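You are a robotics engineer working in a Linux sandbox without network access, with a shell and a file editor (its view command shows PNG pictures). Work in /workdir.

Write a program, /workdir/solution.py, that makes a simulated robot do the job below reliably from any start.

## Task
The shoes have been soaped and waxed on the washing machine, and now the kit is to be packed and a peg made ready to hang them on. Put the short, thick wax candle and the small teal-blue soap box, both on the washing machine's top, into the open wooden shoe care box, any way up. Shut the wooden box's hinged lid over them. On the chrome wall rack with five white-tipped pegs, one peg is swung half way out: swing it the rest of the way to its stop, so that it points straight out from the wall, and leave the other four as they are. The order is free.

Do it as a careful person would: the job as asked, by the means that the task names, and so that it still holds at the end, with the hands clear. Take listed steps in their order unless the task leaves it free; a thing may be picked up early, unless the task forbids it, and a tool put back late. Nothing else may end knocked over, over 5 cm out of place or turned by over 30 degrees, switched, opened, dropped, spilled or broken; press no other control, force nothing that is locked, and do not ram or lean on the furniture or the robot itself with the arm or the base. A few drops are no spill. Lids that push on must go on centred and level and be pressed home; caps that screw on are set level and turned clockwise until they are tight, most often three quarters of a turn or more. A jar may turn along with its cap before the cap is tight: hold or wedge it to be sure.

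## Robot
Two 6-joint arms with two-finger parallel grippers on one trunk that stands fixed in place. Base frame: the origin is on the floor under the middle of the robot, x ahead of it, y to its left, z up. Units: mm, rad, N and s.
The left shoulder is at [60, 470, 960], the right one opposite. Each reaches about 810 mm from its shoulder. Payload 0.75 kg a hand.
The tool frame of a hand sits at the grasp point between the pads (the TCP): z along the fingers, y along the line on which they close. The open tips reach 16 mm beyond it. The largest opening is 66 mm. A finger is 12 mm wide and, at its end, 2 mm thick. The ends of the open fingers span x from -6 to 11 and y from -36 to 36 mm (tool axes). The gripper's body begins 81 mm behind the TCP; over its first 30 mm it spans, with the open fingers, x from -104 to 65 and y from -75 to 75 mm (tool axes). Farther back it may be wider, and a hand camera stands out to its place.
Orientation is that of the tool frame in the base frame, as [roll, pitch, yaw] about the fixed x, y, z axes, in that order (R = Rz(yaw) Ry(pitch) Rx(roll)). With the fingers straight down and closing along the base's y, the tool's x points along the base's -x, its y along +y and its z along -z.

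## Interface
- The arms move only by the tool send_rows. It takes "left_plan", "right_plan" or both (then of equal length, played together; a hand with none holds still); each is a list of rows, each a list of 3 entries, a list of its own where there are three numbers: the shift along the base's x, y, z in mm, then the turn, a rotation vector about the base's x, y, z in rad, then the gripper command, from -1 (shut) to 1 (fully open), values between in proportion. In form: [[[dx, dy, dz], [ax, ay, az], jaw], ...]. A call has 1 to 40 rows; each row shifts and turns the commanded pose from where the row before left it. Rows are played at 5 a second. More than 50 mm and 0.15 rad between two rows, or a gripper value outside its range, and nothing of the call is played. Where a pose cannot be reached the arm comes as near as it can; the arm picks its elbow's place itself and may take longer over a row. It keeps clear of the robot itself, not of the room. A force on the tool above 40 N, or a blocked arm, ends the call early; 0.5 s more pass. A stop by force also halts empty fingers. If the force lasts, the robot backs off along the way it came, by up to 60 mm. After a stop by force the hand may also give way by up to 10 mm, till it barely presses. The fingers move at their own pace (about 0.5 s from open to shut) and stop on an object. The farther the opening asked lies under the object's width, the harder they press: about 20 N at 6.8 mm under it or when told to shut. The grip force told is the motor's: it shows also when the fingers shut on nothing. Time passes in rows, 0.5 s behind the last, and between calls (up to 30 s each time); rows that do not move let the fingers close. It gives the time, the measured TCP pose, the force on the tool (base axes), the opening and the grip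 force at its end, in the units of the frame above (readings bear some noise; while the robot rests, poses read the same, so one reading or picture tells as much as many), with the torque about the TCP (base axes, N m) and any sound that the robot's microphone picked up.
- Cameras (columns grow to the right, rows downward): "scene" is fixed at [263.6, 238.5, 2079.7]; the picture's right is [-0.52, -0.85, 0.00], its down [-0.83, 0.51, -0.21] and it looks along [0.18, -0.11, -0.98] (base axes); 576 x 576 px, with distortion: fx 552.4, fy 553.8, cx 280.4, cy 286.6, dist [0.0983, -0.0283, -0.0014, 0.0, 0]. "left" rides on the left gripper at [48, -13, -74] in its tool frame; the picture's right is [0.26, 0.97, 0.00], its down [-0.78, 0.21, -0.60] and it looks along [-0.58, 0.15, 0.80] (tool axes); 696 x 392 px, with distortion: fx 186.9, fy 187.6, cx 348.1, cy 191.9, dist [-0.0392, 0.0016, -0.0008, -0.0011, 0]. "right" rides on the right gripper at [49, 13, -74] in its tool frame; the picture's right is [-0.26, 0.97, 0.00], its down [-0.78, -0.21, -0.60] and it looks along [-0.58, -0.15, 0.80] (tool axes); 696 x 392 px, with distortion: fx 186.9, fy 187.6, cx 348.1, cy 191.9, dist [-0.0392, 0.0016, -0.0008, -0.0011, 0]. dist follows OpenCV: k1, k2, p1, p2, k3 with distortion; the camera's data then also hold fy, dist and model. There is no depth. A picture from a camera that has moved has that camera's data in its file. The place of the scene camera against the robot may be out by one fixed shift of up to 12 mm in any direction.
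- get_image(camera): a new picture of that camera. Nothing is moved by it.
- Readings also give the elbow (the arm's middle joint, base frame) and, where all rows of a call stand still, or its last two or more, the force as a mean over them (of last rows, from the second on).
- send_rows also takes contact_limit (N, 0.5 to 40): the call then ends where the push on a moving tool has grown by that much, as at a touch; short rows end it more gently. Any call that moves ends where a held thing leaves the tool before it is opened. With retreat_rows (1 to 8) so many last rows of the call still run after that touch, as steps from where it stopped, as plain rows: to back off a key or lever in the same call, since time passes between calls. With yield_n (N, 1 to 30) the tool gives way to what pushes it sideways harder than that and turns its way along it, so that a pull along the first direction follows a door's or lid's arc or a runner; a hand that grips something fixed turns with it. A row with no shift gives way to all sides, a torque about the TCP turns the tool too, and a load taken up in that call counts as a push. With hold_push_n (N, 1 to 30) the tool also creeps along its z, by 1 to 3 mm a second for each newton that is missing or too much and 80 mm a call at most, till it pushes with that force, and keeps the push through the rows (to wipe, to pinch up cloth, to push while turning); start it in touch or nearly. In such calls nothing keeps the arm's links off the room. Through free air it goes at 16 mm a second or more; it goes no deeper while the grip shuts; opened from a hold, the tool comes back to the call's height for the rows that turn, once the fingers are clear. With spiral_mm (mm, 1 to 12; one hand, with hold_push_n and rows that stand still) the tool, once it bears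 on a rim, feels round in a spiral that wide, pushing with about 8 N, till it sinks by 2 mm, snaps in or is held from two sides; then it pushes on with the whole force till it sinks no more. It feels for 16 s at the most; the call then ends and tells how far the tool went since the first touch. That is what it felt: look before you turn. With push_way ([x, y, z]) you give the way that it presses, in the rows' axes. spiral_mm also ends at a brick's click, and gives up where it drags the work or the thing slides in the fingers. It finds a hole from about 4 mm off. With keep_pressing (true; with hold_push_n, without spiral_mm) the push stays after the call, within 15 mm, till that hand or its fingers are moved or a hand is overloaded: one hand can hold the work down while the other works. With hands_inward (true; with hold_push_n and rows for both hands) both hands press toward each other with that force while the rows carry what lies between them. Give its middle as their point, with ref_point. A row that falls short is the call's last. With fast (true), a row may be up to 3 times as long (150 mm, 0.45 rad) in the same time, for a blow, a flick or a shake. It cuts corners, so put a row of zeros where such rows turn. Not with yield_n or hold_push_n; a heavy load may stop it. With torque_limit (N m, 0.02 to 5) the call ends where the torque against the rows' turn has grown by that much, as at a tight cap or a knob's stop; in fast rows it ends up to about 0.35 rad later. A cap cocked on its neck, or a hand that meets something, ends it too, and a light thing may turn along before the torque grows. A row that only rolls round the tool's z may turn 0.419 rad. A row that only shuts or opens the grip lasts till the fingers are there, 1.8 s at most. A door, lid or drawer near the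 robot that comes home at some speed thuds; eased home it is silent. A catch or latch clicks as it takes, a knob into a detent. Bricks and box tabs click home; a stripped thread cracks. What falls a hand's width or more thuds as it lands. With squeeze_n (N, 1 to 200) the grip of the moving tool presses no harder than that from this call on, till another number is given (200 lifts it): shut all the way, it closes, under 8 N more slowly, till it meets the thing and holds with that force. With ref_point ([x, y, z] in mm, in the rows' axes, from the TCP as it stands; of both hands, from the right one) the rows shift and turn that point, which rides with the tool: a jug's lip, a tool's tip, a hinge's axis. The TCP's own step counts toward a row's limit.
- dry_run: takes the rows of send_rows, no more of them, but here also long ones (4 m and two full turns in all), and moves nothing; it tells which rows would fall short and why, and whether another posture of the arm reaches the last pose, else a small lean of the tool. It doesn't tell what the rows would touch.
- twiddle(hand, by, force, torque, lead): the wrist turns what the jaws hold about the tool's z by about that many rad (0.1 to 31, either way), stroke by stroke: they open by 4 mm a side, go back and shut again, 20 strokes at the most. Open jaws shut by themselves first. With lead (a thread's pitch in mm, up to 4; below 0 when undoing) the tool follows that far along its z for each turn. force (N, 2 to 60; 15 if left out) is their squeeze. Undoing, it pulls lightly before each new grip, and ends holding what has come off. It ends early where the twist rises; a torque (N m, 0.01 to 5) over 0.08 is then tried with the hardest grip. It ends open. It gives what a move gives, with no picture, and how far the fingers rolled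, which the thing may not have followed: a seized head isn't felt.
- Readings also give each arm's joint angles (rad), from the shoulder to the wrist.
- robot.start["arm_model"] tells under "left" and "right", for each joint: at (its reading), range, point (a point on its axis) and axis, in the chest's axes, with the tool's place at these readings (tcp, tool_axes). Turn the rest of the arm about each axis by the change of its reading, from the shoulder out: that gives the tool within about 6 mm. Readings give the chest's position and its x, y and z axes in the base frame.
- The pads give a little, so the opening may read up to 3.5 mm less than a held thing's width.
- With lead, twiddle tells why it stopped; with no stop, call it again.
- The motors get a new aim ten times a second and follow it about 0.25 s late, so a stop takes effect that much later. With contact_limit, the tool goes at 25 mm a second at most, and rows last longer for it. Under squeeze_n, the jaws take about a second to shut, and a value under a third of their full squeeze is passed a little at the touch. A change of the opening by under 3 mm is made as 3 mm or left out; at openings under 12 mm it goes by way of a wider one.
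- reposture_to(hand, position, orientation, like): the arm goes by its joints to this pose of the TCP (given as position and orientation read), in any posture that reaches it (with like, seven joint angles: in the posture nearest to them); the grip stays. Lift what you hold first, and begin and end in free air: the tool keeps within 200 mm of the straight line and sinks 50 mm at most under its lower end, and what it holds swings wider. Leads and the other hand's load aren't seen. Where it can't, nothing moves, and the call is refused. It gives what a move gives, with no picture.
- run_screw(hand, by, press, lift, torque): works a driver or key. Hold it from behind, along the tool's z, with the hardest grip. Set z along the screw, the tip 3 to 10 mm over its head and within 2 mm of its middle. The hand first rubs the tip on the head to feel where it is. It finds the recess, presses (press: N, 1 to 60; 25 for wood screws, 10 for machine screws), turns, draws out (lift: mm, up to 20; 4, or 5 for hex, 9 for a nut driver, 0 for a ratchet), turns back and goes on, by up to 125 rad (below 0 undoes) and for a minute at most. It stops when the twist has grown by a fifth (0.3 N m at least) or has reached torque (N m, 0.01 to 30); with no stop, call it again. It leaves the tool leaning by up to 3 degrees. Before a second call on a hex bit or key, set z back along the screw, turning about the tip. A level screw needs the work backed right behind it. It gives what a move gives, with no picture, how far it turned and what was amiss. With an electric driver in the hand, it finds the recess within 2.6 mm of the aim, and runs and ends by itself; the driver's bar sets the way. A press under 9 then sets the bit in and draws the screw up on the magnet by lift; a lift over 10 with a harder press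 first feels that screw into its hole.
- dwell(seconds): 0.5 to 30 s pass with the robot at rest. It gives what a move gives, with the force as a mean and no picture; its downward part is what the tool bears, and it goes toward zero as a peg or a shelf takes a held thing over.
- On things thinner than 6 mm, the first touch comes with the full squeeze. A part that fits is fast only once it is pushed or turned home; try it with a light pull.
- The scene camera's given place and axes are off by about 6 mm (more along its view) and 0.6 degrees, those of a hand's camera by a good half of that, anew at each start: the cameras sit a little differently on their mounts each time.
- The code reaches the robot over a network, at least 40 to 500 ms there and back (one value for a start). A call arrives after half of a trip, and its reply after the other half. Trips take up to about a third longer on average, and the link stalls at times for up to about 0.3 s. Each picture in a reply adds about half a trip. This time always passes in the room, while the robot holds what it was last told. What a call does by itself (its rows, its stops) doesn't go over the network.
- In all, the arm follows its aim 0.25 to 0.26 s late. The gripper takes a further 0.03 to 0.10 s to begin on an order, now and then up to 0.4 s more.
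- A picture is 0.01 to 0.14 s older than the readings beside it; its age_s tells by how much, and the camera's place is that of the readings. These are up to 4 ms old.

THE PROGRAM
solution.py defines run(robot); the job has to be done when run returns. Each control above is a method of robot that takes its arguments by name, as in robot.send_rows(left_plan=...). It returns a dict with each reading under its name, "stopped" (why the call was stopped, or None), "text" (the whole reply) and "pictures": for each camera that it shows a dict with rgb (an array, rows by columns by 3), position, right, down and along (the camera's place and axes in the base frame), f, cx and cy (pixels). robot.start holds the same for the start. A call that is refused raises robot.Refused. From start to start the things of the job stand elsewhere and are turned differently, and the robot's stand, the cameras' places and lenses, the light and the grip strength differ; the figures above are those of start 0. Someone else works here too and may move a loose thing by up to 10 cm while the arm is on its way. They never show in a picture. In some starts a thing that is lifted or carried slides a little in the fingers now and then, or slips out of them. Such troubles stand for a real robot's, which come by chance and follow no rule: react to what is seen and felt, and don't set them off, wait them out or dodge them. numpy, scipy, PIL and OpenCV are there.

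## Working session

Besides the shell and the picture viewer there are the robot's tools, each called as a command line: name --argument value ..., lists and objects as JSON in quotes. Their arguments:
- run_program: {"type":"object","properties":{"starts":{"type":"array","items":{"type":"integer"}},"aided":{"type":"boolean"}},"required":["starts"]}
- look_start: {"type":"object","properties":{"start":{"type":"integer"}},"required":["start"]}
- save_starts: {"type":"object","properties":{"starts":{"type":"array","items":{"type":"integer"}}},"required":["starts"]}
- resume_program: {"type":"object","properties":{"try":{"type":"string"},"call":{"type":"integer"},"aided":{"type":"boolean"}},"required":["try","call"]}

Start 0 reads:
t: 0.0
left_position: [300.2, 470.1, 1157.8]
left_orientation: [-3.14, -0.007, 3.14]
left_force: [-0.1, 0.9, 1.0]
left_wrist_torque: [-0.02, 0.0, -0.01]
left_width: 66.0
left_finger_force: 0.1
left_joint angles: [-0.002, -0.337, 0.0, 1.585, 0.002, 1.901, -0.003]
left_elbow: [17.0, 470.1, 1263.0]
right_position: [300.6, -470.4, 1158.5]
right_orientation: [-3.14, -0.005, -3.139]
right_force: [0.7, 0.2, 0.9]
right_wrist_torque: [-0.04, 0.03, -0.05]
right_width: 66.0
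right_finger_force: 0.1
right_joint angles: [0.0, -0.337, 0.0, 1.583, -0.002, 1.901, -0.003]
right_elbow: [16.8, -470.0, 1263.0]
chest position: [0.0, -0.0, 960.0]
chest axes: [[1.0, 0.0, 0.0], [0.0, 1.0, 0.0], [0.0, 0.0, 1.0]]
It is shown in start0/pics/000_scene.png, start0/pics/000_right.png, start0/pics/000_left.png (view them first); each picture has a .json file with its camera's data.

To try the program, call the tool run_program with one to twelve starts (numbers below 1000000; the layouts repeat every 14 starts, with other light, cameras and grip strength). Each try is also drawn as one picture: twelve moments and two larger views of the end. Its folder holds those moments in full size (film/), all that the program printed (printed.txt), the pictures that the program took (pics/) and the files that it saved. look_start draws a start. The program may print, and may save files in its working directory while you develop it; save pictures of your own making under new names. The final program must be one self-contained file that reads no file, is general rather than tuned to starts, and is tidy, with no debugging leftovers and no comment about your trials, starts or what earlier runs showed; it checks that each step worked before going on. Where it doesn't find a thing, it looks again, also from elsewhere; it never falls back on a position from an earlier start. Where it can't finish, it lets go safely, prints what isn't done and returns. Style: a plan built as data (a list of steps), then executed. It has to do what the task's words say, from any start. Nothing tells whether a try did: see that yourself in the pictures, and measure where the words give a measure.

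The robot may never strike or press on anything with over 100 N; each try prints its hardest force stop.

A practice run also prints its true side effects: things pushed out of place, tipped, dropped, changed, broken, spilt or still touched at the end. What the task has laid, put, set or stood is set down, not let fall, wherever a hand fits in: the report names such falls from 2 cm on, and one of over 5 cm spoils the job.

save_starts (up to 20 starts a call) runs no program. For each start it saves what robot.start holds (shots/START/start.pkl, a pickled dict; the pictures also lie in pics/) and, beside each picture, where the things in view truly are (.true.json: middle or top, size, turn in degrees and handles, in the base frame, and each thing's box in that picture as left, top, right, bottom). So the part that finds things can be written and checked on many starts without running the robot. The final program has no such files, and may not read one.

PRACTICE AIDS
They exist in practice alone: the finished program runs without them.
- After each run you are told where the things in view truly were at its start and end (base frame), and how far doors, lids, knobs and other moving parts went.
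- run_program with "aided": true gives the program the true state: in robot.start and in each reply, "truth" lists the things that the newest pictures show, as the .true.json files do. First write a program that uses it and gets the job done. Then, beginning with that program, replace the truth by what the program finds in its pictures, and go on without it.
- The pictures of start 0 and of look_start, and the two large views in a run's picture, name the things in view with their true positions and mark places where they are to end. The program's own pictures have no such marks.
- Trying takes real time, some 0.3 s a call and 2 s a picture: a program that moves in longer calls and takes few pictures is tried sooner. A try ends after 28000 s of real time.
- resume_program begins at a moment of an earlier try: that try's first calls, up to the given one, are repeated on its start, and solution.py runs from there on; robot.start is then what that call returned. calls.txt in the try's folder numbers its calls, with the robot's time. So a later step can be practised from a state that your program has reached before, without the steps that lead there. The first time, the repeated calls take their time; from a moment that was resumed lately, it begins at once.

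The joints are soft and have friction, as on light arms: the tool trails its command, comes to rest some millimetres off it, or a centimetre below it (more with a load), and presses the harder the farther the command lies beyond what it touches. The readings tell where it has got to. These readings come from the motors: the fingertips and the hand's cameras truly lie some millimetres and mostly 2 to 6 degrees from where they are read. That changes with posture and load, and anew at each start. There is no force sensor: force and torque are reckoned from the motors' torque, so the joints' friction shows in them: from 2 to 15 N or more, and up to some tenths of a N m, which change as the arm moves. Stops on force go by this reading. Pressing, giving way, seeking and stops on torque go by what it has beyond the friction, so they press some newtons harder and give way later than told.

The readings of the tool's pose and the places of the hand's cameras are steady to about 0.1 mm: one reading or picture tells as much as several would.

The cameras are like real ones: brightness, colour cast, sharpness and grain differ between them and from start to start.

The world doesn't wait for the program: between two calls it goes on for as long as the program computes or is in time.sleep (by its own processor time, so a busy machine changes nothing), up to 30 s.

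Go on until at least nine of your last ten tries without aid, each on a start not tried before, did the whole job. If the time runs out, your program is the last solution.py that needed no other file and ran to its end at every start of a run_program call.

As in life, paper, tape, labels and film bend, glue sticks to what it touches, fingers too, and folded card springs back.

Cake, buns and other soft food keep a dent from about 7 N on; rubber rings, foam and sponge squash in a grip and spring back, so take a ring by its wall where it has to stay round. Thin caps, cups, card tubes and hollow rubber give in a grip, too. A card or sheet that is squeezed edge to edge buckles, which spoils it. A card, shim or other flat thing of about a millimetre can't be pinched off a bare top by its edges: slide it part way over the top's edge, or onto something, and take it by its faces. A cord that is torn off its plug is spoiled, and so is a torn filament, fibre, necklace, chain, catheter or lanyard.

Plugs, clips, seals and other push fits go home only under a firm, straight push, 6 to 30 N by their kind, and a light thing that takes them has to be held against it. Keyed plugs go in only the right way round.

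```bash
cd /workdir; ls -laR . | head -50; cat start0/pics/*.json; nproc; free -g; python3 -c "import cv2, scipy, numpy, sys; print(cv2.__version__, scipy.__version__, numpy.__version__, sys.version)"
```

```text
.:
total 16
drwxr-xr-x  4 agent agent 4096 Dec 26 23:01 .
drwxr-xr-x 22 root  root  4096 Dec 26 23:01 ..
drwxr-xr-x  2 agent agent 4096 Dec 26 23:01 pics
drwxr-xr-x  3 agent agent 4096 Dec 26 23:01 start0

./pics:
total 8
drwxr-xr-x 2 agent agent 4096 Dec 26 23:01 .
drwxr-xr-x 4 agent agent 4096 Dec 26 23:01 ..

./start0:
total 12
drwxr-xr-x 3 agent agent 4096 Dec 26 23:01 .
drwxr-xr-x 4 agent agent 4096 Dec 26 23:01 ..
drwxr-xr-x 2 agent agent 4096 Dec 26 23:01 pics

./start0/pics:
total 1148
drwxr-xr-x 2 agent agent   4096 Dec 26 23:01 .
drwxr-xr-x 3 agent agent   4096 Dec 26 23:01 ..
-rw-r--r-- 1 agent agent    276 Jan  1  1970 000_left.json
-rw-r--r-- 1 agent agent 332665 Jan  1  1970 000_left.png
-rw-r--r-- 1 agent agent    276 Jan  1  1970 000_right.json
-rw-r--r-- 1 agent agent 369154 Jan  1  1970 000_right.png
-rw-r--r-- 1 agent agent    273 Jan  1  1970 000_scene.json
-rw-r--r-- 1 agent agent 442948 Jan  1  1970 000_scene.png
{"position": [251.8, 456.2, 1231.5], "right": [-0.2541, 0.9672, 0.0002], "down": [0.7803, 0.2049, 0.5909], "along": [0.5715, 0.1503, -0.8067], "f": 186.9, "cx": 348.1, "cy": 191.9, "fy": 187.6, "dist": [-0.0392, 0.0016, -0.0008, -0.0011, 0], "model": "radial", "age_s": 0.022}{"position": [252.7, -458.6, 1233.0], "right": [0.2544, 0.967, -0.0027], "down": [0.7788, -0.2033, 0.5934], "along": [0.5733, -0.153, -0.805], "f": 186.9, "cx": 348.1, "cy": 191.9, "fy": 187.6, "dist": [-0.0392, 0.0016, -0.0008, -0.0011, 0], "model": "radial", "age_s": 0.039}{"position": [263.6, 238.5, 2079.7], "right": [-0.5244, -0.8514, 0.0], "down": [-0.8333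, 0.5132, -0.2056], "along": [0.1751, -0.1078, -0.9786], "f": 552.4, "cx": 280.4, "cy": 286.6, "fy": 553.8, "dist": [0.0983, -0.0283, -0.0014, 0.0, 0], "model": "radial", "age_s": 0.044}2
               total        used        free      shared  buff/cache   available
Mem:               3           0           3           0           0           3
Swap:              0           0           0
4.12.0 1.16.1 2.3.5 3.13.15 (main, Aug  5 2026, 12:25:43) [GCC 15.3.0]
```

View /workdir/start0/pics/000_scene.png

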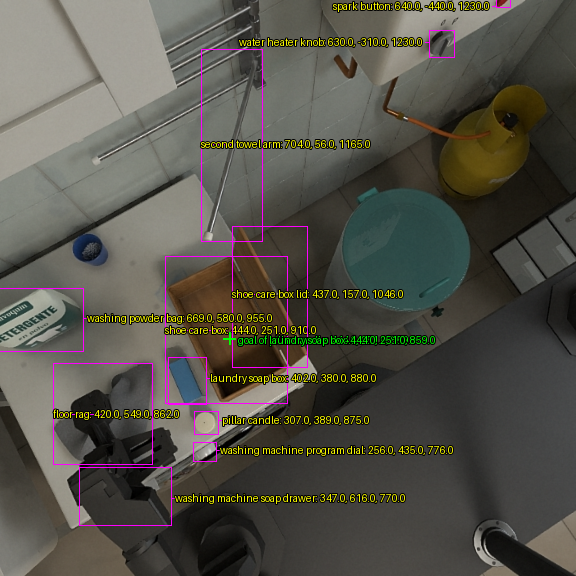

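View /workdir/start0/pics/000_right.png

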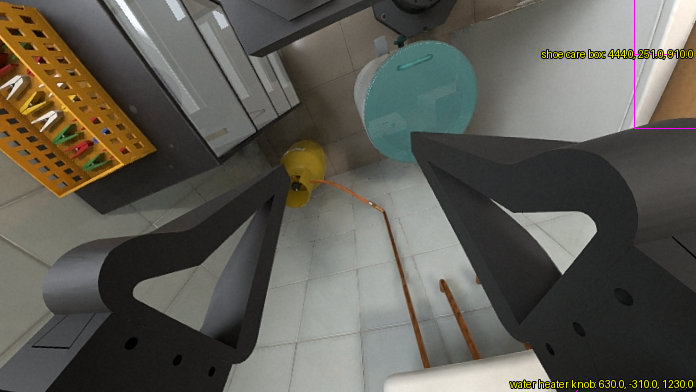

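View /workdir/start0/pics/000_left.png

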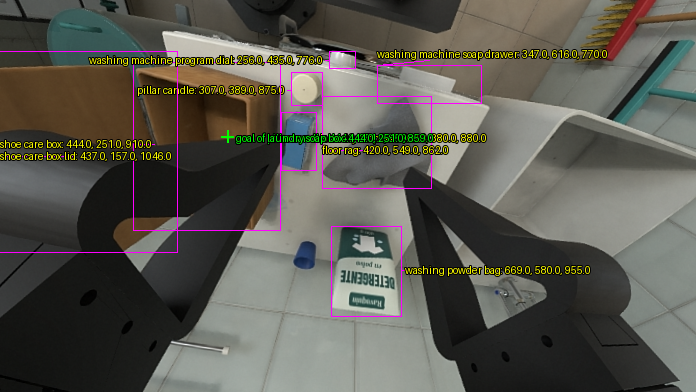

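save_starts --starts '[0,1,2,3,4,5,6,7,8,9,10,11,12,13,14,15,16,17,18,19]'

```text
shots/0: start.pkl, pics/000_scene.true.json, pics/000_right.true.json, pics/000_left.true.json
shots/1: start.pkl, pics/000_scene.true.json, pics/000_right.true.json, pics/000_left.true.json
shots/2: start.pkl, pics/000_scene.true.json, pics/000_right.true.json, pics/000_left.true.json
shots/3: start.pkl, pics/000_scene.true.json, pics/000_right.true.json, pics/000_left.true.json
shots/4: start.pkl, pics/000_scene.true.json, pics/000_right.true.json, pics/000_left.true.json
shots/5: start.pkl, pics/000_scene.true.json, pics/000_right.true.json, pics/000_left.true.json
shots/6: start.pkl, pics/000_scene.true.json, pics/000_right.true.json, pics/000_left.true.json
shots/7: start.pkl, pics/000_scene.true.json, pics/000_right.true.json, pics/000_left.true.json
shots/8: start.pkl, pics/000_scene.true.json, pics/000_right.true.json, pics/000_left.true.json
shots/9: start.pkl, pics/000_scene.true.json, pics/000_right.true.json, pics/000_left.true.json
shots/10: start.pkl, pics/000_scene.true.json, pics/000_right.true.json, pics/000_left.true.json
shots/11: start.pkl, pics/000_scene.true.json, pics/000_right.true.json, pics/000_left.true.json
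shots/12: start.pkl, pics/000_scene.true.json, pics/000_right.true.json, pics/000_left.true.json
shots/13: start.pkl, pics/000_scene.true.json, pics/000_right.true.json, pics/000_left.true.json
shots/14: start.pkl, pics/000_scene.true.json, pics/000_right.true.json, pics/000_left.true.json
shots/15: start.pkl, pics/000_scene.true.json, pics/000_right.true.json, pics/000_left.true.json
shots/16: start.pkl, pics/000_scene.true.json, pics/000_right.true.json, pics/000_left.true.json
shots/17: start.pkl, pics/000_scene.true.json, pics/000_right.true.json, pics/000_left.true.json
shots/18: start.pkl, pics/000_scene.true.json, pics/000_right.true.json, pics/000_left.true.json
shots/19: start.pkl, pics/000_scene.true.json, pics/000_right.true.json, pics/000_left.true.json
```

```bash
cd /workdir; ls -R shots/0; cat shots/0/pics/000_scene.true.json; echo; python3 -c "
import pickle
s=pickle.load(open('shots/0/start.pkl','rb'))
for k,v in s.items():
    if k=='pictures':
        for c,p in v.items(): print(c,{a:(b if a!='rgb' else b.shape) for a,b in p.items()})
    else: print(k,':',v)
"
```

```text
shots/0:
pics
start.pkl

shots/0/pics:
000_left.json
000_left.png
000_left.true.json
000_right.json
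000_right.png
000_right.true.json
000_scene.json
000_scene.png
000_scene.true.json
{"time_s": 0.0, "things": [{"name": "pillar candle", "centre": [307.0, 389.0, 875.0], "size": [44.0, 44.0, 50.0], "yaw": 138.0, "tilt": 0, "foot_top_z": [850.0, 900.0], "box": [194, 411, 218, 434]}, {"name": "shoe care box", "centre": [444.0, 251.0, 910.0], "size": [260.0, 150.0, 120.0], "yaw": 176.0, "tilt": 0, "foot_top_z": [850.0, 970.0], "box": [165, 256, 287, 403]}, {"name": "laundry soap box", "centre": [402.0, 380.0, 880.0], "size": [90.0, 40.0, 60.0], "yaw": -6.0, "tilt": 0, "foot_top_z": [850.0, 910.0], "box": [168, 357, 206, 404]}, {"name": "shoe care box lid", "centre": [437.0, 157.0, 1046.0], "handles": [[436.0, 142.0, 1128.0]], "moves": "turns", "axis": [1.0, -0.07, 0.0], "pivot": [438.0, 174.0, 970.0], "now": 100.0, "shut_open": [0.0, 100.0], "box": [232, 226, 307, 367]}, {"name": "second towel arm", "centre": [704.0, 56.0, 1165.0], "handles": [[612.0, 148.0, 1165.0]], "moves": "turns", "axis": [0.0, 0.0, 1.0], "pivot": [810.0, -50.0, 1165.0], "now": 45.0, "shut_open": [0.0, 95.0], "box": [201, 49, 262, 241]}, {"name": "floor rag", "centre": [420.0, 549.0, 862.0], "corners": [[493.0, 518.0, 853.0], [438.0, 668.0, 853.0], [287.0, 563.0, 855.0], [478.0, 433.0, 853.0]], "top_z": 892.0, "own_corners": [[423.0, 576.0, 853.0], [490.0, 458.0, 853.0], [287.0, 563.0, 855.0], [466.0, 669.0, 856.0]], "lies_open": 0.55, "box": [53, 363, 152, 464]}, {"name": "spark button", "centre": [640.0, -440.0, 1230.0], "handles": [[637.0, -440.0, 1230.0]], "moves": "slides", "axis": [1.0, 0.0, 0.0], "now": -0.0, "shut_open": [0.0, 3.0], "box": [496, -8, 510, 7]}, {"name": "water heater knob", "centre": [630.0, -310.0, 1230.0], "handles": [[628.0, -310.0, 1230.0]], "moves": "turns", "axis": [1.0, 0.0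, 0.0], "pivot": [644.0, -310.0, 1230.0], "now": 0.0, "shut_open": [0.0, 130.0], "box": [429, 30, 454, 57]}, {"name": "washing machine program dial", "centre": [256.0, 435.0, 776.0], "handles": [[254.0, 435.0, 776.0]], "moves": "turns", "axis": [1.0, 0.0, 0.0], "pivot": [266.0, 435.0, 776.0], "now": 0.0, "shut_open": [0.0, 315.0], "box": [193, 442, 216, 461]}, {"name": "washing machine soap drawer", "centre": [347.0, 616.0, 770.0], "handles": [[242.0, 620.0, 751.0]], "moves": "slides", "axis": [-1.0, 0.0, 0.0], "now": 0.0, "shut_open": [0.0, 200.0], "box": [79, 467, 171, 525]}, {"name": "washing powder bag", "centre": [669.0, 580.0, 955.0], "size": [144.0, 70.0, 210.0], "yaw": -90.0, "tilt": 0, "foot_top_z": [850.0, 1060.0], "box": [-18, 288, 83, 351]}]}
stopped : None
text : t: 0.0
left_position: [300.2, 470.1, 1157.8]
left_orientation: [-3.14, -0.007, 3.14]
left_force: [-0.1, 0.9, 1.0]
left_wrist_torque: [-0.02, 0.0, -0.01]
left_width: 66.0
left_finger_force: 0.1
left_joint angles: [-0.002, -0.337, 0.0, 1.585, 0.002, 1.901, -0.003]
left_elbow: [17.0, 470.1, 1263.0]
right_position: [300.6, -470.4, 1158.5]
right_orientation: [-3.14, -0.005, -3.139]
right_force: [0.7, 0.2, 0.9]
right_wrist_torque: [-0.04, 0.03, -0.05]
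right_width: 66.0
right_finger_force: 0.1
right_joint angles: [0.0, -0.337, 0.0, 1.583, -0.002, 1.901, -0.003]
right_elbow: [16.8, -470.0, 1263.0]
chest position: [0.0, -0.0, 960.0]
chest axes: [[1.0, 0.0, 0.0], [0.0, 1.0, 0.0], [0.0, 0.0, 1.0]]
t : 0.0
left_position : [300.2, 470.1, 1157.8]
left_orientation : [-3.14, -0.007, 3.14]
left_force : [-0.1, 0.9, 1.0]
left_wrist_torque : [-0.02, 0.0, -0.01]
left_width : 66.0
left_finger_force : 0.1
left_joint angles : [-0.002, -0.337, 0.0, 1.585, 0.002, 1.901, -0.003]
left_elbow : [17.0, 470.1, 1263.0]
right_position : [300.6, -470.4, 1158.5]
right_orientation : [-3.14, -0.005, -3.139]
right_force : [0.7, 0.2, 0.9]
right_wrist_torque : [-0.04, 0.03, -0.05]
right_width : 66.0
right_finger_force : 0.1
right_joint angles : [0.0, -0.337, 0.0, 1.583, -0.002, 1.901, -0.003]
right_elbow : [16.8, -470.0, 1263.0]
chest position : [0.0, -0.0, 960.0]
chest axes : [[1.0, 0.0, 0.0], [0.0, 1.0, 0.0], [0.0, 0.0, 1.0]]
scene {'position': array([ 263.6,  238.5, 2079.7]), 'right': array([-0.5244, -0.8514,  0.    ]), 'down': array([-0.8333,  0.5132, -0.2056]), 'along': array([ 0.1751, -0.1078, -0.9786]), 'f': 552.4, 'cx': 280.4, 'cy': 286.6, 'fy': 553.8, 'dist': array([ 0.0983, -0.0283, -0.0014,  0.    ,  0.    ]), 'model': 'radial', 'age_s': 0.044, 'rgb': (576, 576, 3)}
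right {'position': array([ 252.7, -458.6, 1233. ]), 'right': array([ 0.2544,  0.967 , -0.0027]), 'down': array([ 0.7788, -0.2033,  0.5934]), 'along': array([ 0.5733, -0.153 , -0.805 ]), 'f': 186.9, 'cx': 348.1, 'cy': 191.9, 'fy': 187.6, 'dist': array([-0.0392,  0.0016, -0.0008, -0.0011,  0.    ]), 'model': 'radial', 'age_s': 0.039, 'rgb': (392, 696, 3)}
left {'position': array([ 251.8,  456.2, 1231.5]), 'right': array([-2.541e-01,  9.672e-01,  2.000e-04]), 'down': array([0.7803, 0.2049, 0.5909]), 'along': array([ 0.5715,  0.1503, -0.8067]), 'f': 186.9, 'cx': 348.1, 'cy': 191.9, 'fy': 187.6, 'dist': array([-0.0392,  0.0016, -0.0008, -0.0011,  0.    ]), 'model': 'radial', 'age_s': 0.022, 'rgb': (392, 696, 3)}
arm_model : {'left': {'at': [-0.00192, -0.33632, 0.0, 1.58563, 0.00105, 1.90031, -0.00384], 'range': [[-3.05433, 3.05433], [-1.81514, 1.22173], [0.0, 0.0], [0.03491, 3.10669], [-3.05433, 3.05433], [-1.8326, 2.19911], [-3.05433, 3.05433]], 'point': [[60.0, 470.0, -48.0], [60.0, 470.0, 0.0], [60.0, 470.0, 0.0], [17.2, 469.9, 302.8], [207.0, 470.3, 366.1], [301.8, 470.4, 397.7], [301.0, 470.3, 292.9]], 'axis': [[0.0, 0.0, -1.0], [-0.0018, 1.0, 0.0], [0.0, 0.0, 0.0], [-0.0018, 1.0, 0.0], [-0.9487, -0.0017, -0.316], [-0.0015, 1.0, -0.001], [0.0079, 0.001, 1.0]], 'slides': [False, False, False, False, False, False, False], 'tcp': [300.3, 470.2, 197.9], 'tool_axes': [[-1.0, 0.0016, 0.0071], [0.0016, 1.0, -0.0011], [-0.0071, -0.001, -1.0]]}, 'right': {'at': [-0.0007, -0.3365, 0.0, 1.58319, -0.00105, 1.90014, -0.00367], 'range': [[-3.05433, 3.05433], [-1.81514, 1.22173], [0.0, 0.0], [0.03491, 3.10669], [-3.05433, 3.05433], [-1.8326, 2.19911], [-3.05433, 3.05433]], 'point': [[60.0, -470.0, -48.1], [60.0, -470.0, 0.0], [60.0, -470.0, 0.0], [17.2, -470.0, 302.8], [206.8, -470.1,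 366.5], [301.6, -470.2, 398.4], [301.0, -470.3, 293.6]], 'axis': [[0.0, 0.0, 1.0], [0.0007, 1.0, 0.0], [0.0, 0.0, 0.0], [0.0007, 1.0, 0.0], [0.948, -0.0007, 0.3184], [0.001, 1.0, -0.0009], [-0.0052, -0.0009, -1.0]], 'slides': [False, False, False, False, False, False, False], 'tcp': [300.6, -470.4, 198.6], 'tool_axes': [[-1.0, -0.0018, 0.0044], [-0.0018, 1.0, -0.0009], [-0.0044, -0.0009, -1.0]]}}
```

```bash
cd /workdir; python3 -c "
import pickle,json
for i in range(20):
    s=pickle.load(open(f'shots/{i}/start.pkl','rb'))
    p=s['pictures']['scene']
    print('---',i, p['position'],p['along'],p['right'],p['f'], s['left_position'], s['right_position'], s['chest position'])
    th={}
    for c in ['scene','left','right']:
        for t in json.load(open(f'shots/{i}/pics/000_{c}.true.json'))['things']: th[t['name']]=t
    for n,t in th.items():
        if any(k in n for k in ['candle','box','arm']):
            t.pop('box'); print('  ',json.dumps(t))
    print('    others',[(n,t['centre']) for n,t in th.items() if not any(k in n for k in ['candle','box','arm'])])
"
python3 -c "
from PIL import Image
for k in range(0,20,4):
    im=Image.new('RGB',(1152,1152))
    for j in range(4):
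        im.paste(Image.open(f'/workdir/shots/{k+j}/pics/000_scene.png'),((j%2)*576,(j//2)*576))
    im.save(f'/tmp/m{k}.png')
"
```

```text
--- 0 [ 263.6  238.5 2079.7] [ 0.1751 -0.1078 -0.9786] [-0.5244 -0.8514  0.    ] 552.4 [300.2, 470.1, 1157.8] [300.6, -470.4, 1158.5] [0.0, -0.0, 960.0]Traceback (most recent call last):
  File "<string>", line 12, in <module>
    t.pop('box'); print('  ',json.dumps(t))
    ~~~~~^^^^^^^
KeyError: 'box'
```

```bash
cd /workdir; python3 -c "
import pickle,json
for i in range(20):
    s=pickle.load(open(f'shots/{i}/start.pkl','rb'))
    p=s['pictures']['scene']
    print('---',i, p['position'],p['along'],p['right'],p['f'], s['left_position'], s['right_position'], s['chest position'])
    th={}
    for c in ['scene','left','right']:
        for t in json.load(open(f'shots/{i}/pics/000_{c}.true.json'))['things']: th[t['name']]=t
    for n,t in th.items():
        if any(k in n for k in ['candle','box','arm']):
            t.pop('box',0); t.pop('moves',0); print('  ',' '.join(str(v) for v in t.values()))
    print('    others',[(n,t['centre']) for n,t in th.items() if not any(k in n for k in ['candle','box','arm'])])
"

```

```text
--- 0 [ 263.6  238.5 2079.7] [ 0.1751 -0.1078 -0.9786] [-0.5244 -0.8514  0.    ] 552.4 [300.2, 470.1, 1157.8] [300.6, -470.4, 1158.5] [0.0, -0.0, 960.0]
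   pillar candle [307.0, 389.0, 875.0] [44.0, 44.0, 50.0] 138.0 0 [850.0, 900.0]
   shoe care box [444.0, 251.0, 910.0] [260.0, 150.0, 120.0] 176.0 0 [850.0, 970.0]
   laundry soap box [402.0, 380.0, 880.0] [90.0, 40.0, 60.0] -6.0 0 [850.0, 910.0]
   shoe care box lid [437.0, 157.0, 1046.0] [[436.0, 142.0, 1128.0]] [1.0, -0.07, 0.0] [438.0, 174.0, 970.0] 100.0 [0.0, 100.0]
   second towel arm [704.0, 56.0, 1165.0] [[612.0, 148.0, 1165.0]] [0.0, 0.0, 1.0] [810.0, -50.0, 1165.0] 45.0 [0.0, 95.0]
    others [('floor rag', [420.0, 549.0, 862.0]), ('spark button', [640.0, -440.0, 1230.0]), ('water heater knob', [630.0, -310.0, 1230.0]), ('washing machine program dial', [256.0, 435.0, 776.0]), ('washing machine soap drawer', [347.0, 616.0, 770.0]), ('washing powder bag', [669.0, 580.0, 955.0])]
--- 1 [ 680.6 -202.4 2043.3] [-0.3462  0.1844 -0.9199] [0.4701 0.8826 0.    ] 486.4 [300.5, 469.8, 1157.7] [300.5, -470.0, 1158.1] [-0.0, -0.0, 959.9]
   pillar candle [319.0, 379.0, 875.0] [44.0, 44.0, 50.0] 157.0 0 [850.0, 900.0]
   shoe care box [397.0, 220.0, 910.0] [260.0, 150.0, 120.0] 180.0 0 [850.0, 970.0]
   laundry soap box [508.0, 383.0, 880.0] [90.0, 40.0, 60.0] 41.0 0 [850.0, 910.0]
   shoe care box lid [397.0, 125.0, 1046.0] [[397.0, 111.0, 1128.0]] [1.0, 0.0, 0.0] [397.0, 143.0, 970.0] 100.0 [0.0, 100.0]
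   second towel arm [704.0, 56.0, 1165.0] [[612.0, 148.0, 1165.0]] [0.0, 0.0, 1.0] [810.0, -50.0, 1165.0] 45.0 [0.0, 95.0]
    others [('floor rag', [420.0, 549.0, 862.0]), ('washing machine program dial', [256.0, 435.0, 776.0]), ('washing machine soap drawer', [347.0, 616.0, 770.0])]
--- 2 [ 302.3   68.9 2081.2] [ 0.1414 -0.0256 -0.9896] [-0.1779 -0.9841  0.    ] 717.2 [300.4, 470.1, 1158.2] [300.6, -469.6, 1158.0] [0.0, -0.1, 960.2]
   pillar candle [408.0, 277.0, 875.0] [44.0, 44.0, 50.0] -21.0 0 [850.0, 900.0]
   shoe care box [420.0, 140.0, 910.0] [260.0, 150.0, 120.0] 180.0 0 [850.0, 970.0]
   laundry soap box [561.0, 295.0, 880.0] [90.0, 40.0, 60.0] 106.0 0 [850.0, 910.0]
   shoe care box lid [420.0, 45.0, 1046.0] [[420.0, 31.0, 1128.0]] [1.0, 0.0, 0.0] [420.0, 63.0, 970.0] 100.0 [0.0, 100.0]
   second towel arm [704.0, 6.0, 1165.0] [[612.0, 98.0, 1165.0]] [0.0, 0.0, 1.0] [810.0, -100.0, 1165.0] 45.0 [0.0, 95.0]
    others [('floor rag', [420.0, 499.0, 862.0]), ('spark button', [640.0, -490.0, 1230.0]), ('water heater knob', [630.0, -360.0, 1230.0]), ('washing machine program dial', [256.0, 385.0, 776.0]), ('washing machine soap drawer', [347.0, 566.0, 770.0])]
--- 3 [ 448.5  158.6 2068. ] [-0.1016 -0.1031 -0.9895] [-0.712   0.7022  0.    ] 677.3 [300.6, 469.7, 1158.2] [300.5, -470.5, 1158.6] [0.0, 0.1, 960.0]
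   pillar candle [304.0, 297.0, 875.0] [44.0, 44.0, 50.0] 128.0 0 [850.0, 900.0]
   shoe care box [456.0, 153.0, 910.0] [260.0, 150.0, 120.0] -7.0 0 [850.0, 970.0]
   laundry soap box [506.0, 289.0, 880.0] [90.0, 40.0, 60.0] -11.0 0 [850.0, 910.0]
   shoe care box lid [467.0, 247.0, 1046.0] [[469.0, 262.0, 1128.0]] [-0.99, 0.11, 0.0] [465.0, 229.0, 970.0] 100.0 [0.0, 100.0]
   second towel arm [704.0, 6.0, 1165.0] [[612.0, 98.0, 1165.0]] [0.0, 0.0, 1.0] [810.0, -100.0, 1165.0] 45.0 [0.0, 95.0]
    others [('floor rag', [420.0, 499.0, 862.0]), ('water heater knob', [630.0, -360.0, 1230.0]), ('washing machine program dial', [256.0, 385.0, 776.0]), ('washing machine soap drawer', [347.0, 566.0, 770.0])]
--- 4 [ 292.4  120.7 2067.6] [ 0.0742 -0.0481 -0.9961] [-0.5439 -0.8392  0.    ] 616.2 [300.4, 470.0, 1158.3] [300.5, -470.2, 1158.2] [-0.0, -0.2, 959.9]
   pillar candle [299.0, 308.0, 875.0] [44.0, 44.0, 50.0] 96.0 0 [850.0, 900.0]
   shoe care box [507.0, 179.0, 910.0] [260.0, 150.0, 120.0] 162.0 0 [850.0, 970.0]
   laundry soap box [398.0, 325.0, 880.0] [90.0, 40.0, 60.0] 0.0 0 [850.0, 910.0]
   shoe care box lid [478.0, 89.0, 1046.0] [[474.0, 75.0, 1128.0]] [0.95, -0.3, 0.0] [484.0, 106.0, 970.0] 100.0 [0.0, 100.0]
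   second towel arm [704.0, 6.0, 1165.0] [[612.0, 98.0, 1165.0]] [0.0, 0.0, 1.0] [810.0, -100.0, 1165.0] 45.0 [0.0, 95.0]
    others [('floor rag', [420.0, 499.0, 862.0]), ('water heater knob', [630.0, -360.0, 1230.0]), ('washing machine program dial', [256.0, 385.0, 776.0]), ('washing machine soap drawer', [347.0, 566.0, 770.0]), ('washing powder bag', [668.0, 530.0, 955.0])]
--- 5 [ 356.2   61.3 2082.6] [ 0.0384  0.0165 -0.9991] [ 0.     -0.9999 -0.0165] 618.8 [300.4, 469.9, 1158.1] [300.7, -470.8, 1158.2] [0.0, -0.1, 960.2]
   pillar candle [307.0, 343.0, 875.0] [44.0, 44.0, 50.0] 40.0 0 [850.0, 900.0]
   shoe care box [391.0, 220.0, 910.0] [260.0, 150.0, 120.0] 180.0 0 [850.0, 970.0]
   laundry soap box [444.0, 339.0, 880.0] [90.0, 40.0, 60.0] 174.0 0 [850.0, 910.0]
   shoe care box lid [391.0, 125.0, 1046.0] [[391.0, 111.0, 1128.0]] [1.0, 0.0, 0.0] [391.0, 143.0, 970.0] 100.0 [0.0, 100.0]
   second towel arm [704.0, 56.0, 1165.0] [[612.0, 148.0, 1165.0]] [0.0, 0.0, 1.0] [810.0, -50.0, 1165.0] 45.0 [0.0, 95.0]
    others [('floor rag', [420.0, 549.0, 862.0]), ('water heater knob', [630.0, -310.0, 1230.0]), ('washing machine program dial', [256.0, 435.0, 776.0]), ('washing machine soap drawer', [347.0, 616.0, 770.0]), ('washing powder bag', [671.0, 580.0, 955.0])]
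--- 6 [  86.4  128.6 2060.7] [ 0.3143  0.002  -0.9493] [ 0.0065 -1.      0.    ] 612.8 [300.5, 469.7, 1157.8] [300.3, -469.6, 1158.4] [0.1, 0.0, 959.7]
   pillar candle [279.0, 379.0, 875.0] [44.0, 44.0, 50.0] -137.0 0 [850.0, 900.0]
   shoe care box [370.0, 192.0, 910.0] [260.0, 150.0, 120.0] 180.0 0 [850.0, 970.0]
   laundry soap box [436.0, 337.0, 880.0] [90.0, 40.0, 60.0] -74.0 0 [850.0, 910.0]
   shoe care box lid [370.0, 97.0, 1046.0] [[370.0, 83.0, 1128.0]] [1.0, 0.0, 0.0] [370.0, 115.0, 970.0] 100.0 [0.0, 100.0]
   second towel arm [654.0, 56.0, 1165.0] [[562.0, 148.0, 1165.0]] [0.0, 0.0, 1.0] [760.0, -50.0, 1165.0] 45.0 [0.0, 95.0]
    others [('spark button', [590.0, -440.0, 1230.0]), ('floor rag', [370.0, 549.0, 862.0]), ('water heater knob', [580.0, -310.0, 1230.0]), ('washing machine program dial', [206.0, 435.0, 776.0]), ('washing machine soap drawer', [297.0, 616.0, 770.0]), ('washing powder bag', [650.0, 552.0, 955.0]), ('washing machine power button', [214.0, 280.0, 760.0])]
--- 7 [ 483.1   66.1 2087. ] [-0.0726 -0.0348 -0.9968] [-0.432   0.9019  0.    ] 726.0 [300.4, 470.3, 1158.2] [300.6, -469.7, 1158.5] [0.0, 0.1, 959.9]
   pillar candle [387.0, 312.0, 875.0] [44.0, 44.0, 50.0] -107.0 0 [850.0, 900.0]
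   shoe care box [420.0, 135.0, 910.0] [260.0, 150.0, 120.0] -180.0 0 [850.0, 970.0]
   laundry soap box [477.0, 282.0, 880.0] [90.0, 40.0, 60.0] 98.0 0 [850.0, 910.0]
   shoe care box lid [420.0, 40.0, 1046.0] [[420.0, 26.0, 1128.0]] [1.0, 0.0, 0.0] [420.0, 58.0, 970.0] 100.0 [0.0, 100.0]
   second towel arm [704.0, 6.0, 1165.0] [[612.0, 98.0, 1165.0]] [0.0, 0.0, 1.0] [810.0, -100.0, 1165.0] 45.0 [0.0, 95.0]
    others [('floor rag', [420.0, 499.0, 862.0]), ('water heater knob', [630.0, -360.0, 1230.0]), ('washing machine program dial', [256.0, 385.0, 776.0]), ('washing machine soap drawer', [347.0, 566.0, 770.0])]
--- 8 [-332.6  251.2 1674.2] [ 0.8335 -0.1204 -0.5392] [-0.143  -0.9897  0.    ] 580.1 [300.4, 469.8, 1157.6] [300.3, -470.5, 1158.4] [-0.0, -0.2, 959.9]
   pillar candle [322.0, 374.0, 875.0] [44.0, 44.0, 50.0] -180.0 0 [850.0, 900.0]
   shoe care box [423.0, 229.0, 910.0] [260.0, 150.0, 120.0] -16.0 0 [850.0, 970.0]
   laundry soap box [410.0, 375.0, 880.0] [90.0, 40.0, 60.0] 0.0 0 [850.0, 910.0]
   shoe care box lid [449.0, 320.0, 1046.0] [[453.0, 334.0, 1128.0]] [-0.96, 0.27, 0.0] [444.0, 303.0, 970.0] 100.0 [0.0, 100.0]
   second towel arm [704.0, 56.0, 1165.0] [[612.0, 148.0, 1165.0]] [0.0, 0.0, 1.0] [810.0, -50.0, 1165.0] 45.0 [0.0, 95.0]
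    others [('floor rag', [420.0, 549.0, 862.0]), ('spark button', [640.0, -440.0, 1230.0]), ('water heater knob', [630.0, -310.0, 1230.0]), ('washing machine program dial', [256.0, 435.0, 776.0]), ('washing machine soap drawer', [347.0, 616.0, 770.0]), ('washing machine power button', [264.0, 280.0, 760.0])]
--- 9 [ 377.7  171.9 2068.6] [ 0.0155 -0.0686 -0.9975] [-0.9753 -0.2207  0.    ] 622.1 [300.2, 470.6, 1158.3] [300.5, -469.9, 1158.7] [0.1, 0.0, 960.0]
   pillar candle [319.0, 322.0, 875.0] [44.0, 44.0, 50.0] 22.0 0 [850.0, 900.0]
   shoe care box [420.0, 186.0, 910.0] [260.0, 150.0, 120.0] -180.0 0 [850.0, 970.0]
   laundry soap box [430.0, 362.0, 880.0] [90.0, 40.0, 60.0] -155.0 0 [850.0, 910.0]
   shoe care box lid [420.0, 91.0, 1046.0] [[420.0, 77.0, 1128.0]] [1.0, 0.0, 0.0] [420.0, 109.0, 970.0] 100.0 [0.0, 100.0]
   second towel arm [704.0, 56.0, 1165.0] [[612.0, 148.0, 1165.0]] [0.0, 0.0, 1.0] [810.0, -50.0, 1165.0] 45.0 [0.0, 95.0]
    others [('floor rag', [420.0, 549.0, 862.0]), ('spark button', [640.0, -440.0, 1230.0]), ('water heater knob', [630.0, -310.0, 1230.0]), ('washing machine program dial', [256.0, 435.0, 776.0]), ('washing machine soap drawer', [347.0, 616.0, 770.0])]
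--- 10 [ 279.9  133.2 2067.6] [ 0.1014 -0.048  -0.9937] [-0.4277 -0.9039  0.    ] 588.6 [300.1, 470.2, 1158.1] [300.4, -470.0, 1158.8] [-0.1, -0.1, 959.9]
   pillar candle [324.0, 343.0, 875.0] [44.0, 44.0, 50.0] 166.0 0 [850.0, 900.0]
   shoe care box [392.0, 153.0, 910.0] [260.0, 150.0, 120.0] -177.0 0 [850.0, 970.0]
   laundry soap box [474.0, 282.0, 880.0] [90.0, 40.0, 60.0] -13.0 0 [850.0, 910.0]
   shoe care box lid [397.0, 59.0, 1046.0] [[398.0, 44.0, 1128.0]] [1.0, 0.05, 0.0] [396.0, 76.0, 970.0] 100.0 [0.0, 100.0]
   second towel arm [704.0, 6.0, 1165.0] [[612.0, 98.0, 1165.0]] [0.0, 0.0, 1.0] [810.0, -100.0, 1165.0] 45.0 [0.0, 95.0]
    others [('floor rag', [420.0, 499.0, 862.0]), ('spark button', [640.0, -490.0, 1230.0]), ('water heater knob', [630.0, -360.0, 1230.0]), ('washing machine program dial', [256.0, 385.0, 776.0]), ('washing machine soap drawer', [347.0, 566.0, 770.0])]
--- 11 [ 334.1  355.9 2030.2] [ 0.0961 -0.2665 -0.959 ] [-0.9407 -0.3392  0.    ] 691.1 [300.9, 470.0, 1158.0] [300.3, -469.8, 1158.9] [0.0, 0.1, 960.0]
   pillar candle [342.0, 358.0, 875.0] [44.0, 44.0, 50.0] -106.0 0 [850.0, 900.0]
   shoe care box [406.0, 225.0, 910.0] [260.0, 150.0, 120.0] -3.0 0 [850.0, 970.0]
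   laundry soap box [477.0, 387.0, 880.0] [90.0, 40.0, 60.0] -24.0 0 [850.0, 910.0]
   shoe care box lid [412.0, 319.0, 1046.0] [[412.0, 334.0, 1128.0]] [-1.0, 0.06, 0.0] [411.0, 302.0, 970.0] 100.0 [0.0, 100.0]
   second towel arm [704.0, 56.0, 1165.0] [[612.0, 148.0, 1165.0]] [0.0, 0.0, 1.0] [810.0, -50.0, 1165.0] 45.0 [0.0, 95.0]
    others [('floor rag', [420.0, 549.0, 862.0]), ('spark button', [640.0, -440.0, 1230.0]), ('water heater knob', [630.0, -310.0, 1230.0]), ('washing machine program dial', [256.0, 435.0, 776.0]), ('washing machine soap drawer', [347.0, 616.0, 770.0])]
--- 12 [ 335.3  168.7 2106.3] [ 0.0878 -0.0209 -0.9959] [-0.2318 -0.9728  0.    ] 555.9 [300.5, 469.8, 1158.0] [300.3, -470.3, 1158.5] [-0.0, 0.1, 959.9]
   pillar candle [302.0, 402.0, 875.0] [44.0, 44.0, 50.0] 97.0 0 [850.0, 900.0]
   shoe care box [397.0, 226.0, 910.0] [260.0, 150.0, 120.0] -165.0 0 [850.0, 970.0]
   laundry soap box [392.0, 388.0, 880.0] [90.0, 40.0, 60.0] 164.0 0 [850.0, 910.0]
   shoe care box lid [421.0, 134.0, 1046.0] [[425.0, 120.0, 1128.0]] [0.97, 0.25, 0.0] [417.0, 152.0, 970.0] 100.0 [0.0, 100.0]
   second towel arm [704.0, 56.0, 1165.0] [[612.0, 148.0, 1165.0]] [0.0, 0.0, 1.0] [810.0, -50.0, 1165.0] 45.0 [0.0, 95.0]
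    others [('floor rag', [420.0, 549.0, 862.0]), ('water heater knob', [630.0, -310.0, 1230.0]), ('washing machine program dial', [256.0, 435.0, 776.0]), ('washing machine soap drawer', [347.0, 616.0, 770.0]), ('washing powder bag', [664.0, 580.0, 955.0])]
--- 13 [ 138.   159.1 2032.9] [ 0.2718 -0.0926 -0.9579] [-0.3225 -0.9466  0.    ] 566.5 [300.4, 469.6, 1158.1] [300.8, -470.0, 1158.0] [0.0, 0.0, 959.9]
   pillar candle [312.0, 346.0, 875.0] [44.0, 44.0, 50.0] 57.0 0 [850.0, 900.0]
   shoe care box [385.0, 220.0, 910.0] [260.0, 150.0, 120.0] 180.0 0 [850.0, 970.0]
   laundry soap box [428.0, 340.0, 880.0] [90.0, 40.0, 60.0] 4.0 0 [850.0, 910.0]
   shoe care box lid [385.0, 125.0, 1046.0] [[385.0, 111.0, 1128.0]] [1.0, 0.0, 0.0] [385.0, 143.0, 970.0] 100.0 [0.0, 100.0]
   second towel arm [704.0, 56.0, 1165.0] [[612.0, 148.0, 1165.0]] [0.0, 0.0, 1.0] [810.0, -50.0, 1165.0] 45.0 [0.0, 95.0]
    others [('floor rag', [420.0, 549.0, 862.0]), ('spark button', [640.0, -440.0, 1230.0]), ('water heater knob', [630.0, -310.0, 1230.0]), ('washing machine program dial', [256.0, 435.0, 776.0]), ('washing machine soap drawer', [347.0, 616.0, 770.0]), ('washing powder bag', [665.0, 580.0, 955.0])]
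--- 14 [ 235.1  202.2 2083.9] [ 0.1356 -0.0931 -0.9864] [-0.566  -0.8244  0.    ] 638.8 [300.3, 470.1, 1157.8] [300.8, -470.1, 1158.5] [-0.0, 0.1, 960.2]
   pillar candle [307.0, 389.0, 875.0] [44.0, 44.0, 50.0] 138.0 0 [850.0, 900.0]
   shoe care box [444.0, 251.0, 910.0] [260.0, 150.0, 120.0] 176.0 0 [850.0, 970.0]
   laundry soap box [402.0, 380.0, 880.0] [90.0, 40.0, 60.0] -6.0 0 [850.0, 910.0]
   shoe care box lid [437.0, 157.0, 1046.0] [[436.0, 142.0, 1128.0]] [1.0, -0.07, 0.0] [438.0, 174.0, 970.0] 100.0 [0.0, 100.0]
   second towel arm [704.0, 56.0, 1165.0] [[612.0, 148.0, 1165.0]] [0.0, 0.0, 1.0] [810.0, -50.0, 1165.0] 45.0 [0.0, 95.0]
    others [('floor rag', [420.0, 549.0, 862.0]), ('water heater knob', [630.0, -310.0, 1230.0]), ('washing machine program dial', [256.0, 435.0, 776.0]), ('washing machine soap drawer', [347.0, 616.0, 770.0]), ('washing powder bag', [669.0, 580.0, 955.0])]
--- 15 [ 303.5   92.9 2101. ] [ 0.1494  0.0611 -0.9869] [ 0.3784 -0.9256  0.    ] 760.7 [300.5, 469.8, 1157.7] [300.6, -469.9, 1158.2] [0.2, 0.1, 960.0]
   pillar candle [319.0, 379.0, 875.0] [44.0, 44.0, 50.0] 157.0 0 [850.0, 900.0]
   shoe care box [397.0, 220.0, 910.0] [260.0, 150.0, 120.0] 180.0 0 [850.0, 970.0]
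   laundry soap box [508.0, 383.0, 880.0] [90.0, 40.0, 60.0] 41.0 0 [850.0, 910.0]
   shoe care box lid [397.0, 125.0, 1046.0] [[397.0, 111.0, 1128.0]] [1.0, 0.0, 0.0] [397.0, 143.0, 970.0] 100.0 [0.0, 100.0]
   second towel arm [704.0, 56.0, 1165.0] [[612.0, 148.0, 1165.0]] [0.0, 0.0, 1.0] [810.0, -50.0, 1165.0] 45.0 [0.0, 95.0]
    others [('floor rag', [420.0, 549.0, 862.0]), ('spark button', [640.0, -440.0, 1230.0]), ('water heater knob', [630.0, -310.0, 1230.0]), ('washing machine program dial', [256.0, 435.0, 776.0]), ('washing machine soap drawer', [347.0, 616.0, 770.0])]
--- 16 [ 353.2   69.8 2087.2] [ 0.071  -0.0228 -0.9972] [-0.3053 -0.9522  0.    ] 735.8 [300.3, 470.3, 1158.3] [300.7, -469.8, 1158.0] [0.0, 0.1, 959.9]
   pillar candle [408.0, 277.0, 875.0] [44.0, 44.0, 50.0] -21.0 0 [850.0, 900.0]
   shoe care box [420.0, 140.0, 910.0] [260.0, 150.0, 120.0] 180.0 0 [850.0, 970.0]
   laundry soap box [561.0, 295.0, 880.0] [90.0, 40.0, 60.0] 106.0 0 [850.0, 910.0]
   shoe care box lid [420.0, 45.0, 1046.0] [[420.0, 31.0, 1128.0]] [1.0, 0.0, 0.0] [420.0, 63.0, 970.0] 100.0 [0.0, 100.0]
   second towel arm [704.0, 6.0, 1165.0] [[612.0, 98.0, 1165.0]] [0.0, 0.0, 1.0] [810.0, -100.0, 1165.0] 45.0 [0.0, 95.0]
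    others [('floor rag', [420.0, 499.0, 862.0]), ('spark button', [640.0, -490.0, 1230.0]), ('water heater knob', [630.0, -360.0, 1230.0]), ('washing machine program dial', [256.0, 385.0, 776.0]), ('washing machine soap drawer', [347.0, 566.0, 770.0])]
--- 17 [ 140.8  253.9 2013.4] [ 0.2558 -0.2044 -0.9449] [-0.6242 -0.7813  0.    ] 581.5 [300.5, 469.6, 1158.2] [300.5, -470.5, 1158.6] [-0.1, 0.0, 959.8]
   pillar candle [304.0, 297.0, 875.0] [44.0, 44.0, 50.0] 128.0 0 [850.0, 900.0]
   shoe care box [456.0, 153.0, 910.0] [260.0, 150.0, 120.0] -7.0 0 [850.0, 970.0]
   laundry soap box [506.0, 289.0, 880.0] [90.0, 40.0, 60.0] -11.0 0 [850.0, 910.0]
   shoe care box lid [467.0, 247.0, 1046.0] [[469.0, 262.0, 1128.0]] [-0.99, 0.11, 0.0] [465.0, 229.0, 970.0] 100.0 [0.0, 100.0]
   second towel arm [704.0, 6.0, 1165.0] [[612.0, 98.0, 1165.0]] [0.0, 0.0, 1.0] [810.0, -100.0, 1165.0] 45.0 [0.0, 95.0]
    others [('floor rag', [420.0, 499.0, 862.0]), ('water heater knob', [630.0, -360.0, 1230.0]), ('washing machine program dial', [256.0, 385.0, 776.0]), ('washing machine soap drawer', [347.0, 566.0, 770.0])]
--- 18 [ 361.2  236.5 2048.8] [ 0.0528 -0.1913 -0.9801] [-0.9639 -0.2662  0.    ] 682.8 [300.3, 470.4, 1158.3] [300.4, -470.1, 1158.2] [-0.0, 0.0, 959.9]
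   pillar candle [299.0, 308.0, 875.0] [44.0, 44.0, 50.0] 96.0 0 [850.0, 900.0]
   shoe care box [507.0, 179.0, 910.0] [260.0, 150.0, 120.0] 162.0 0 [850.0, 970.0]
   laundry soap box [398.0, 325.0, 880.0] [90.0, 40.0, 60.0] 0.0 0 [850.0, 910.0]
   shoe care box lid [478.0, 89.0, 1046.0] [[474.0, 75.0, 1128.0]] [0.95, -0.3, 0.0] [484.0, 106.0, 970.0] 100.0 [0.0, 100.0]
   second towel arm [704.0, 6.0, 1165.0] [[612.0, 98.0, 1165.0]] [0.0, 0.0, 1.0] [810.0, -100.0, 1165.0] 45.0 [0.0, 95.0]
    others [('floor rag', [420.0, 499.0, 862.0]), ('spark button', [640.0, -490.0, 1230.0]), ('water heater knob', [630.0, -360.0, 1230.0]), ('washing machine program dial', [256.0, 385.0, 776.0]), ('washing machine soap drawer', [347.0, 566.0, 770.0]), ('washing powder bag', [668.0, 530.0, 955.0])]
--- 19 [ 312.    91.7 2077.4] [ 0.1358  0.036  -0.9901] [ 0.2563 -0.9666  0.    ] 648.3 [300.1, 469.7, 1158.0] [300.5, -470.6, 1158.2] [-0.1, -0.1, 959.9]
   pillar candle [307.0, 343.0, 875.0] [44.0, 44.0, 50.0] 40.0 0 [850.0, 900.0]
   shoe care box [391.0, 220.0, 910.0] [260.0, 150.0, 120.0] 180.0 0 [850.0, 970.0]
   laundry soap box [444.0, 339.0, 880.0] [90.0, 40.0, 60.0] 174.0 0 [850.0, 910.0]
   shoe care box lid [391.0, 125.0, 1046.0] [[391.0, 111.0, 1128.0]] [1.0, 0.0, 0.0] [391.0, 143.0, 970.0] 100.0 [0.0, 100.0]
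   second towel arm [704.0, 56.0, 1165.0] [[612.0, 148.0, 1165.0]] [0.0, 0.0, 1.0] [810.0, -50.0, 1165.0] 45.0 [0.0, 95.0]
    others [('floor rag', [420.0, 549.0, 862.0]), ('washing machine program dial', [256.0, 435.0, 776.0]), ('washing machine soap drawer', [347.0, 616.0, 770.0]), ('washing machine power button', [264.0, 280.0, 760.0]), ('washing powder bag', [671.0, 580.0, 955.0])]
```

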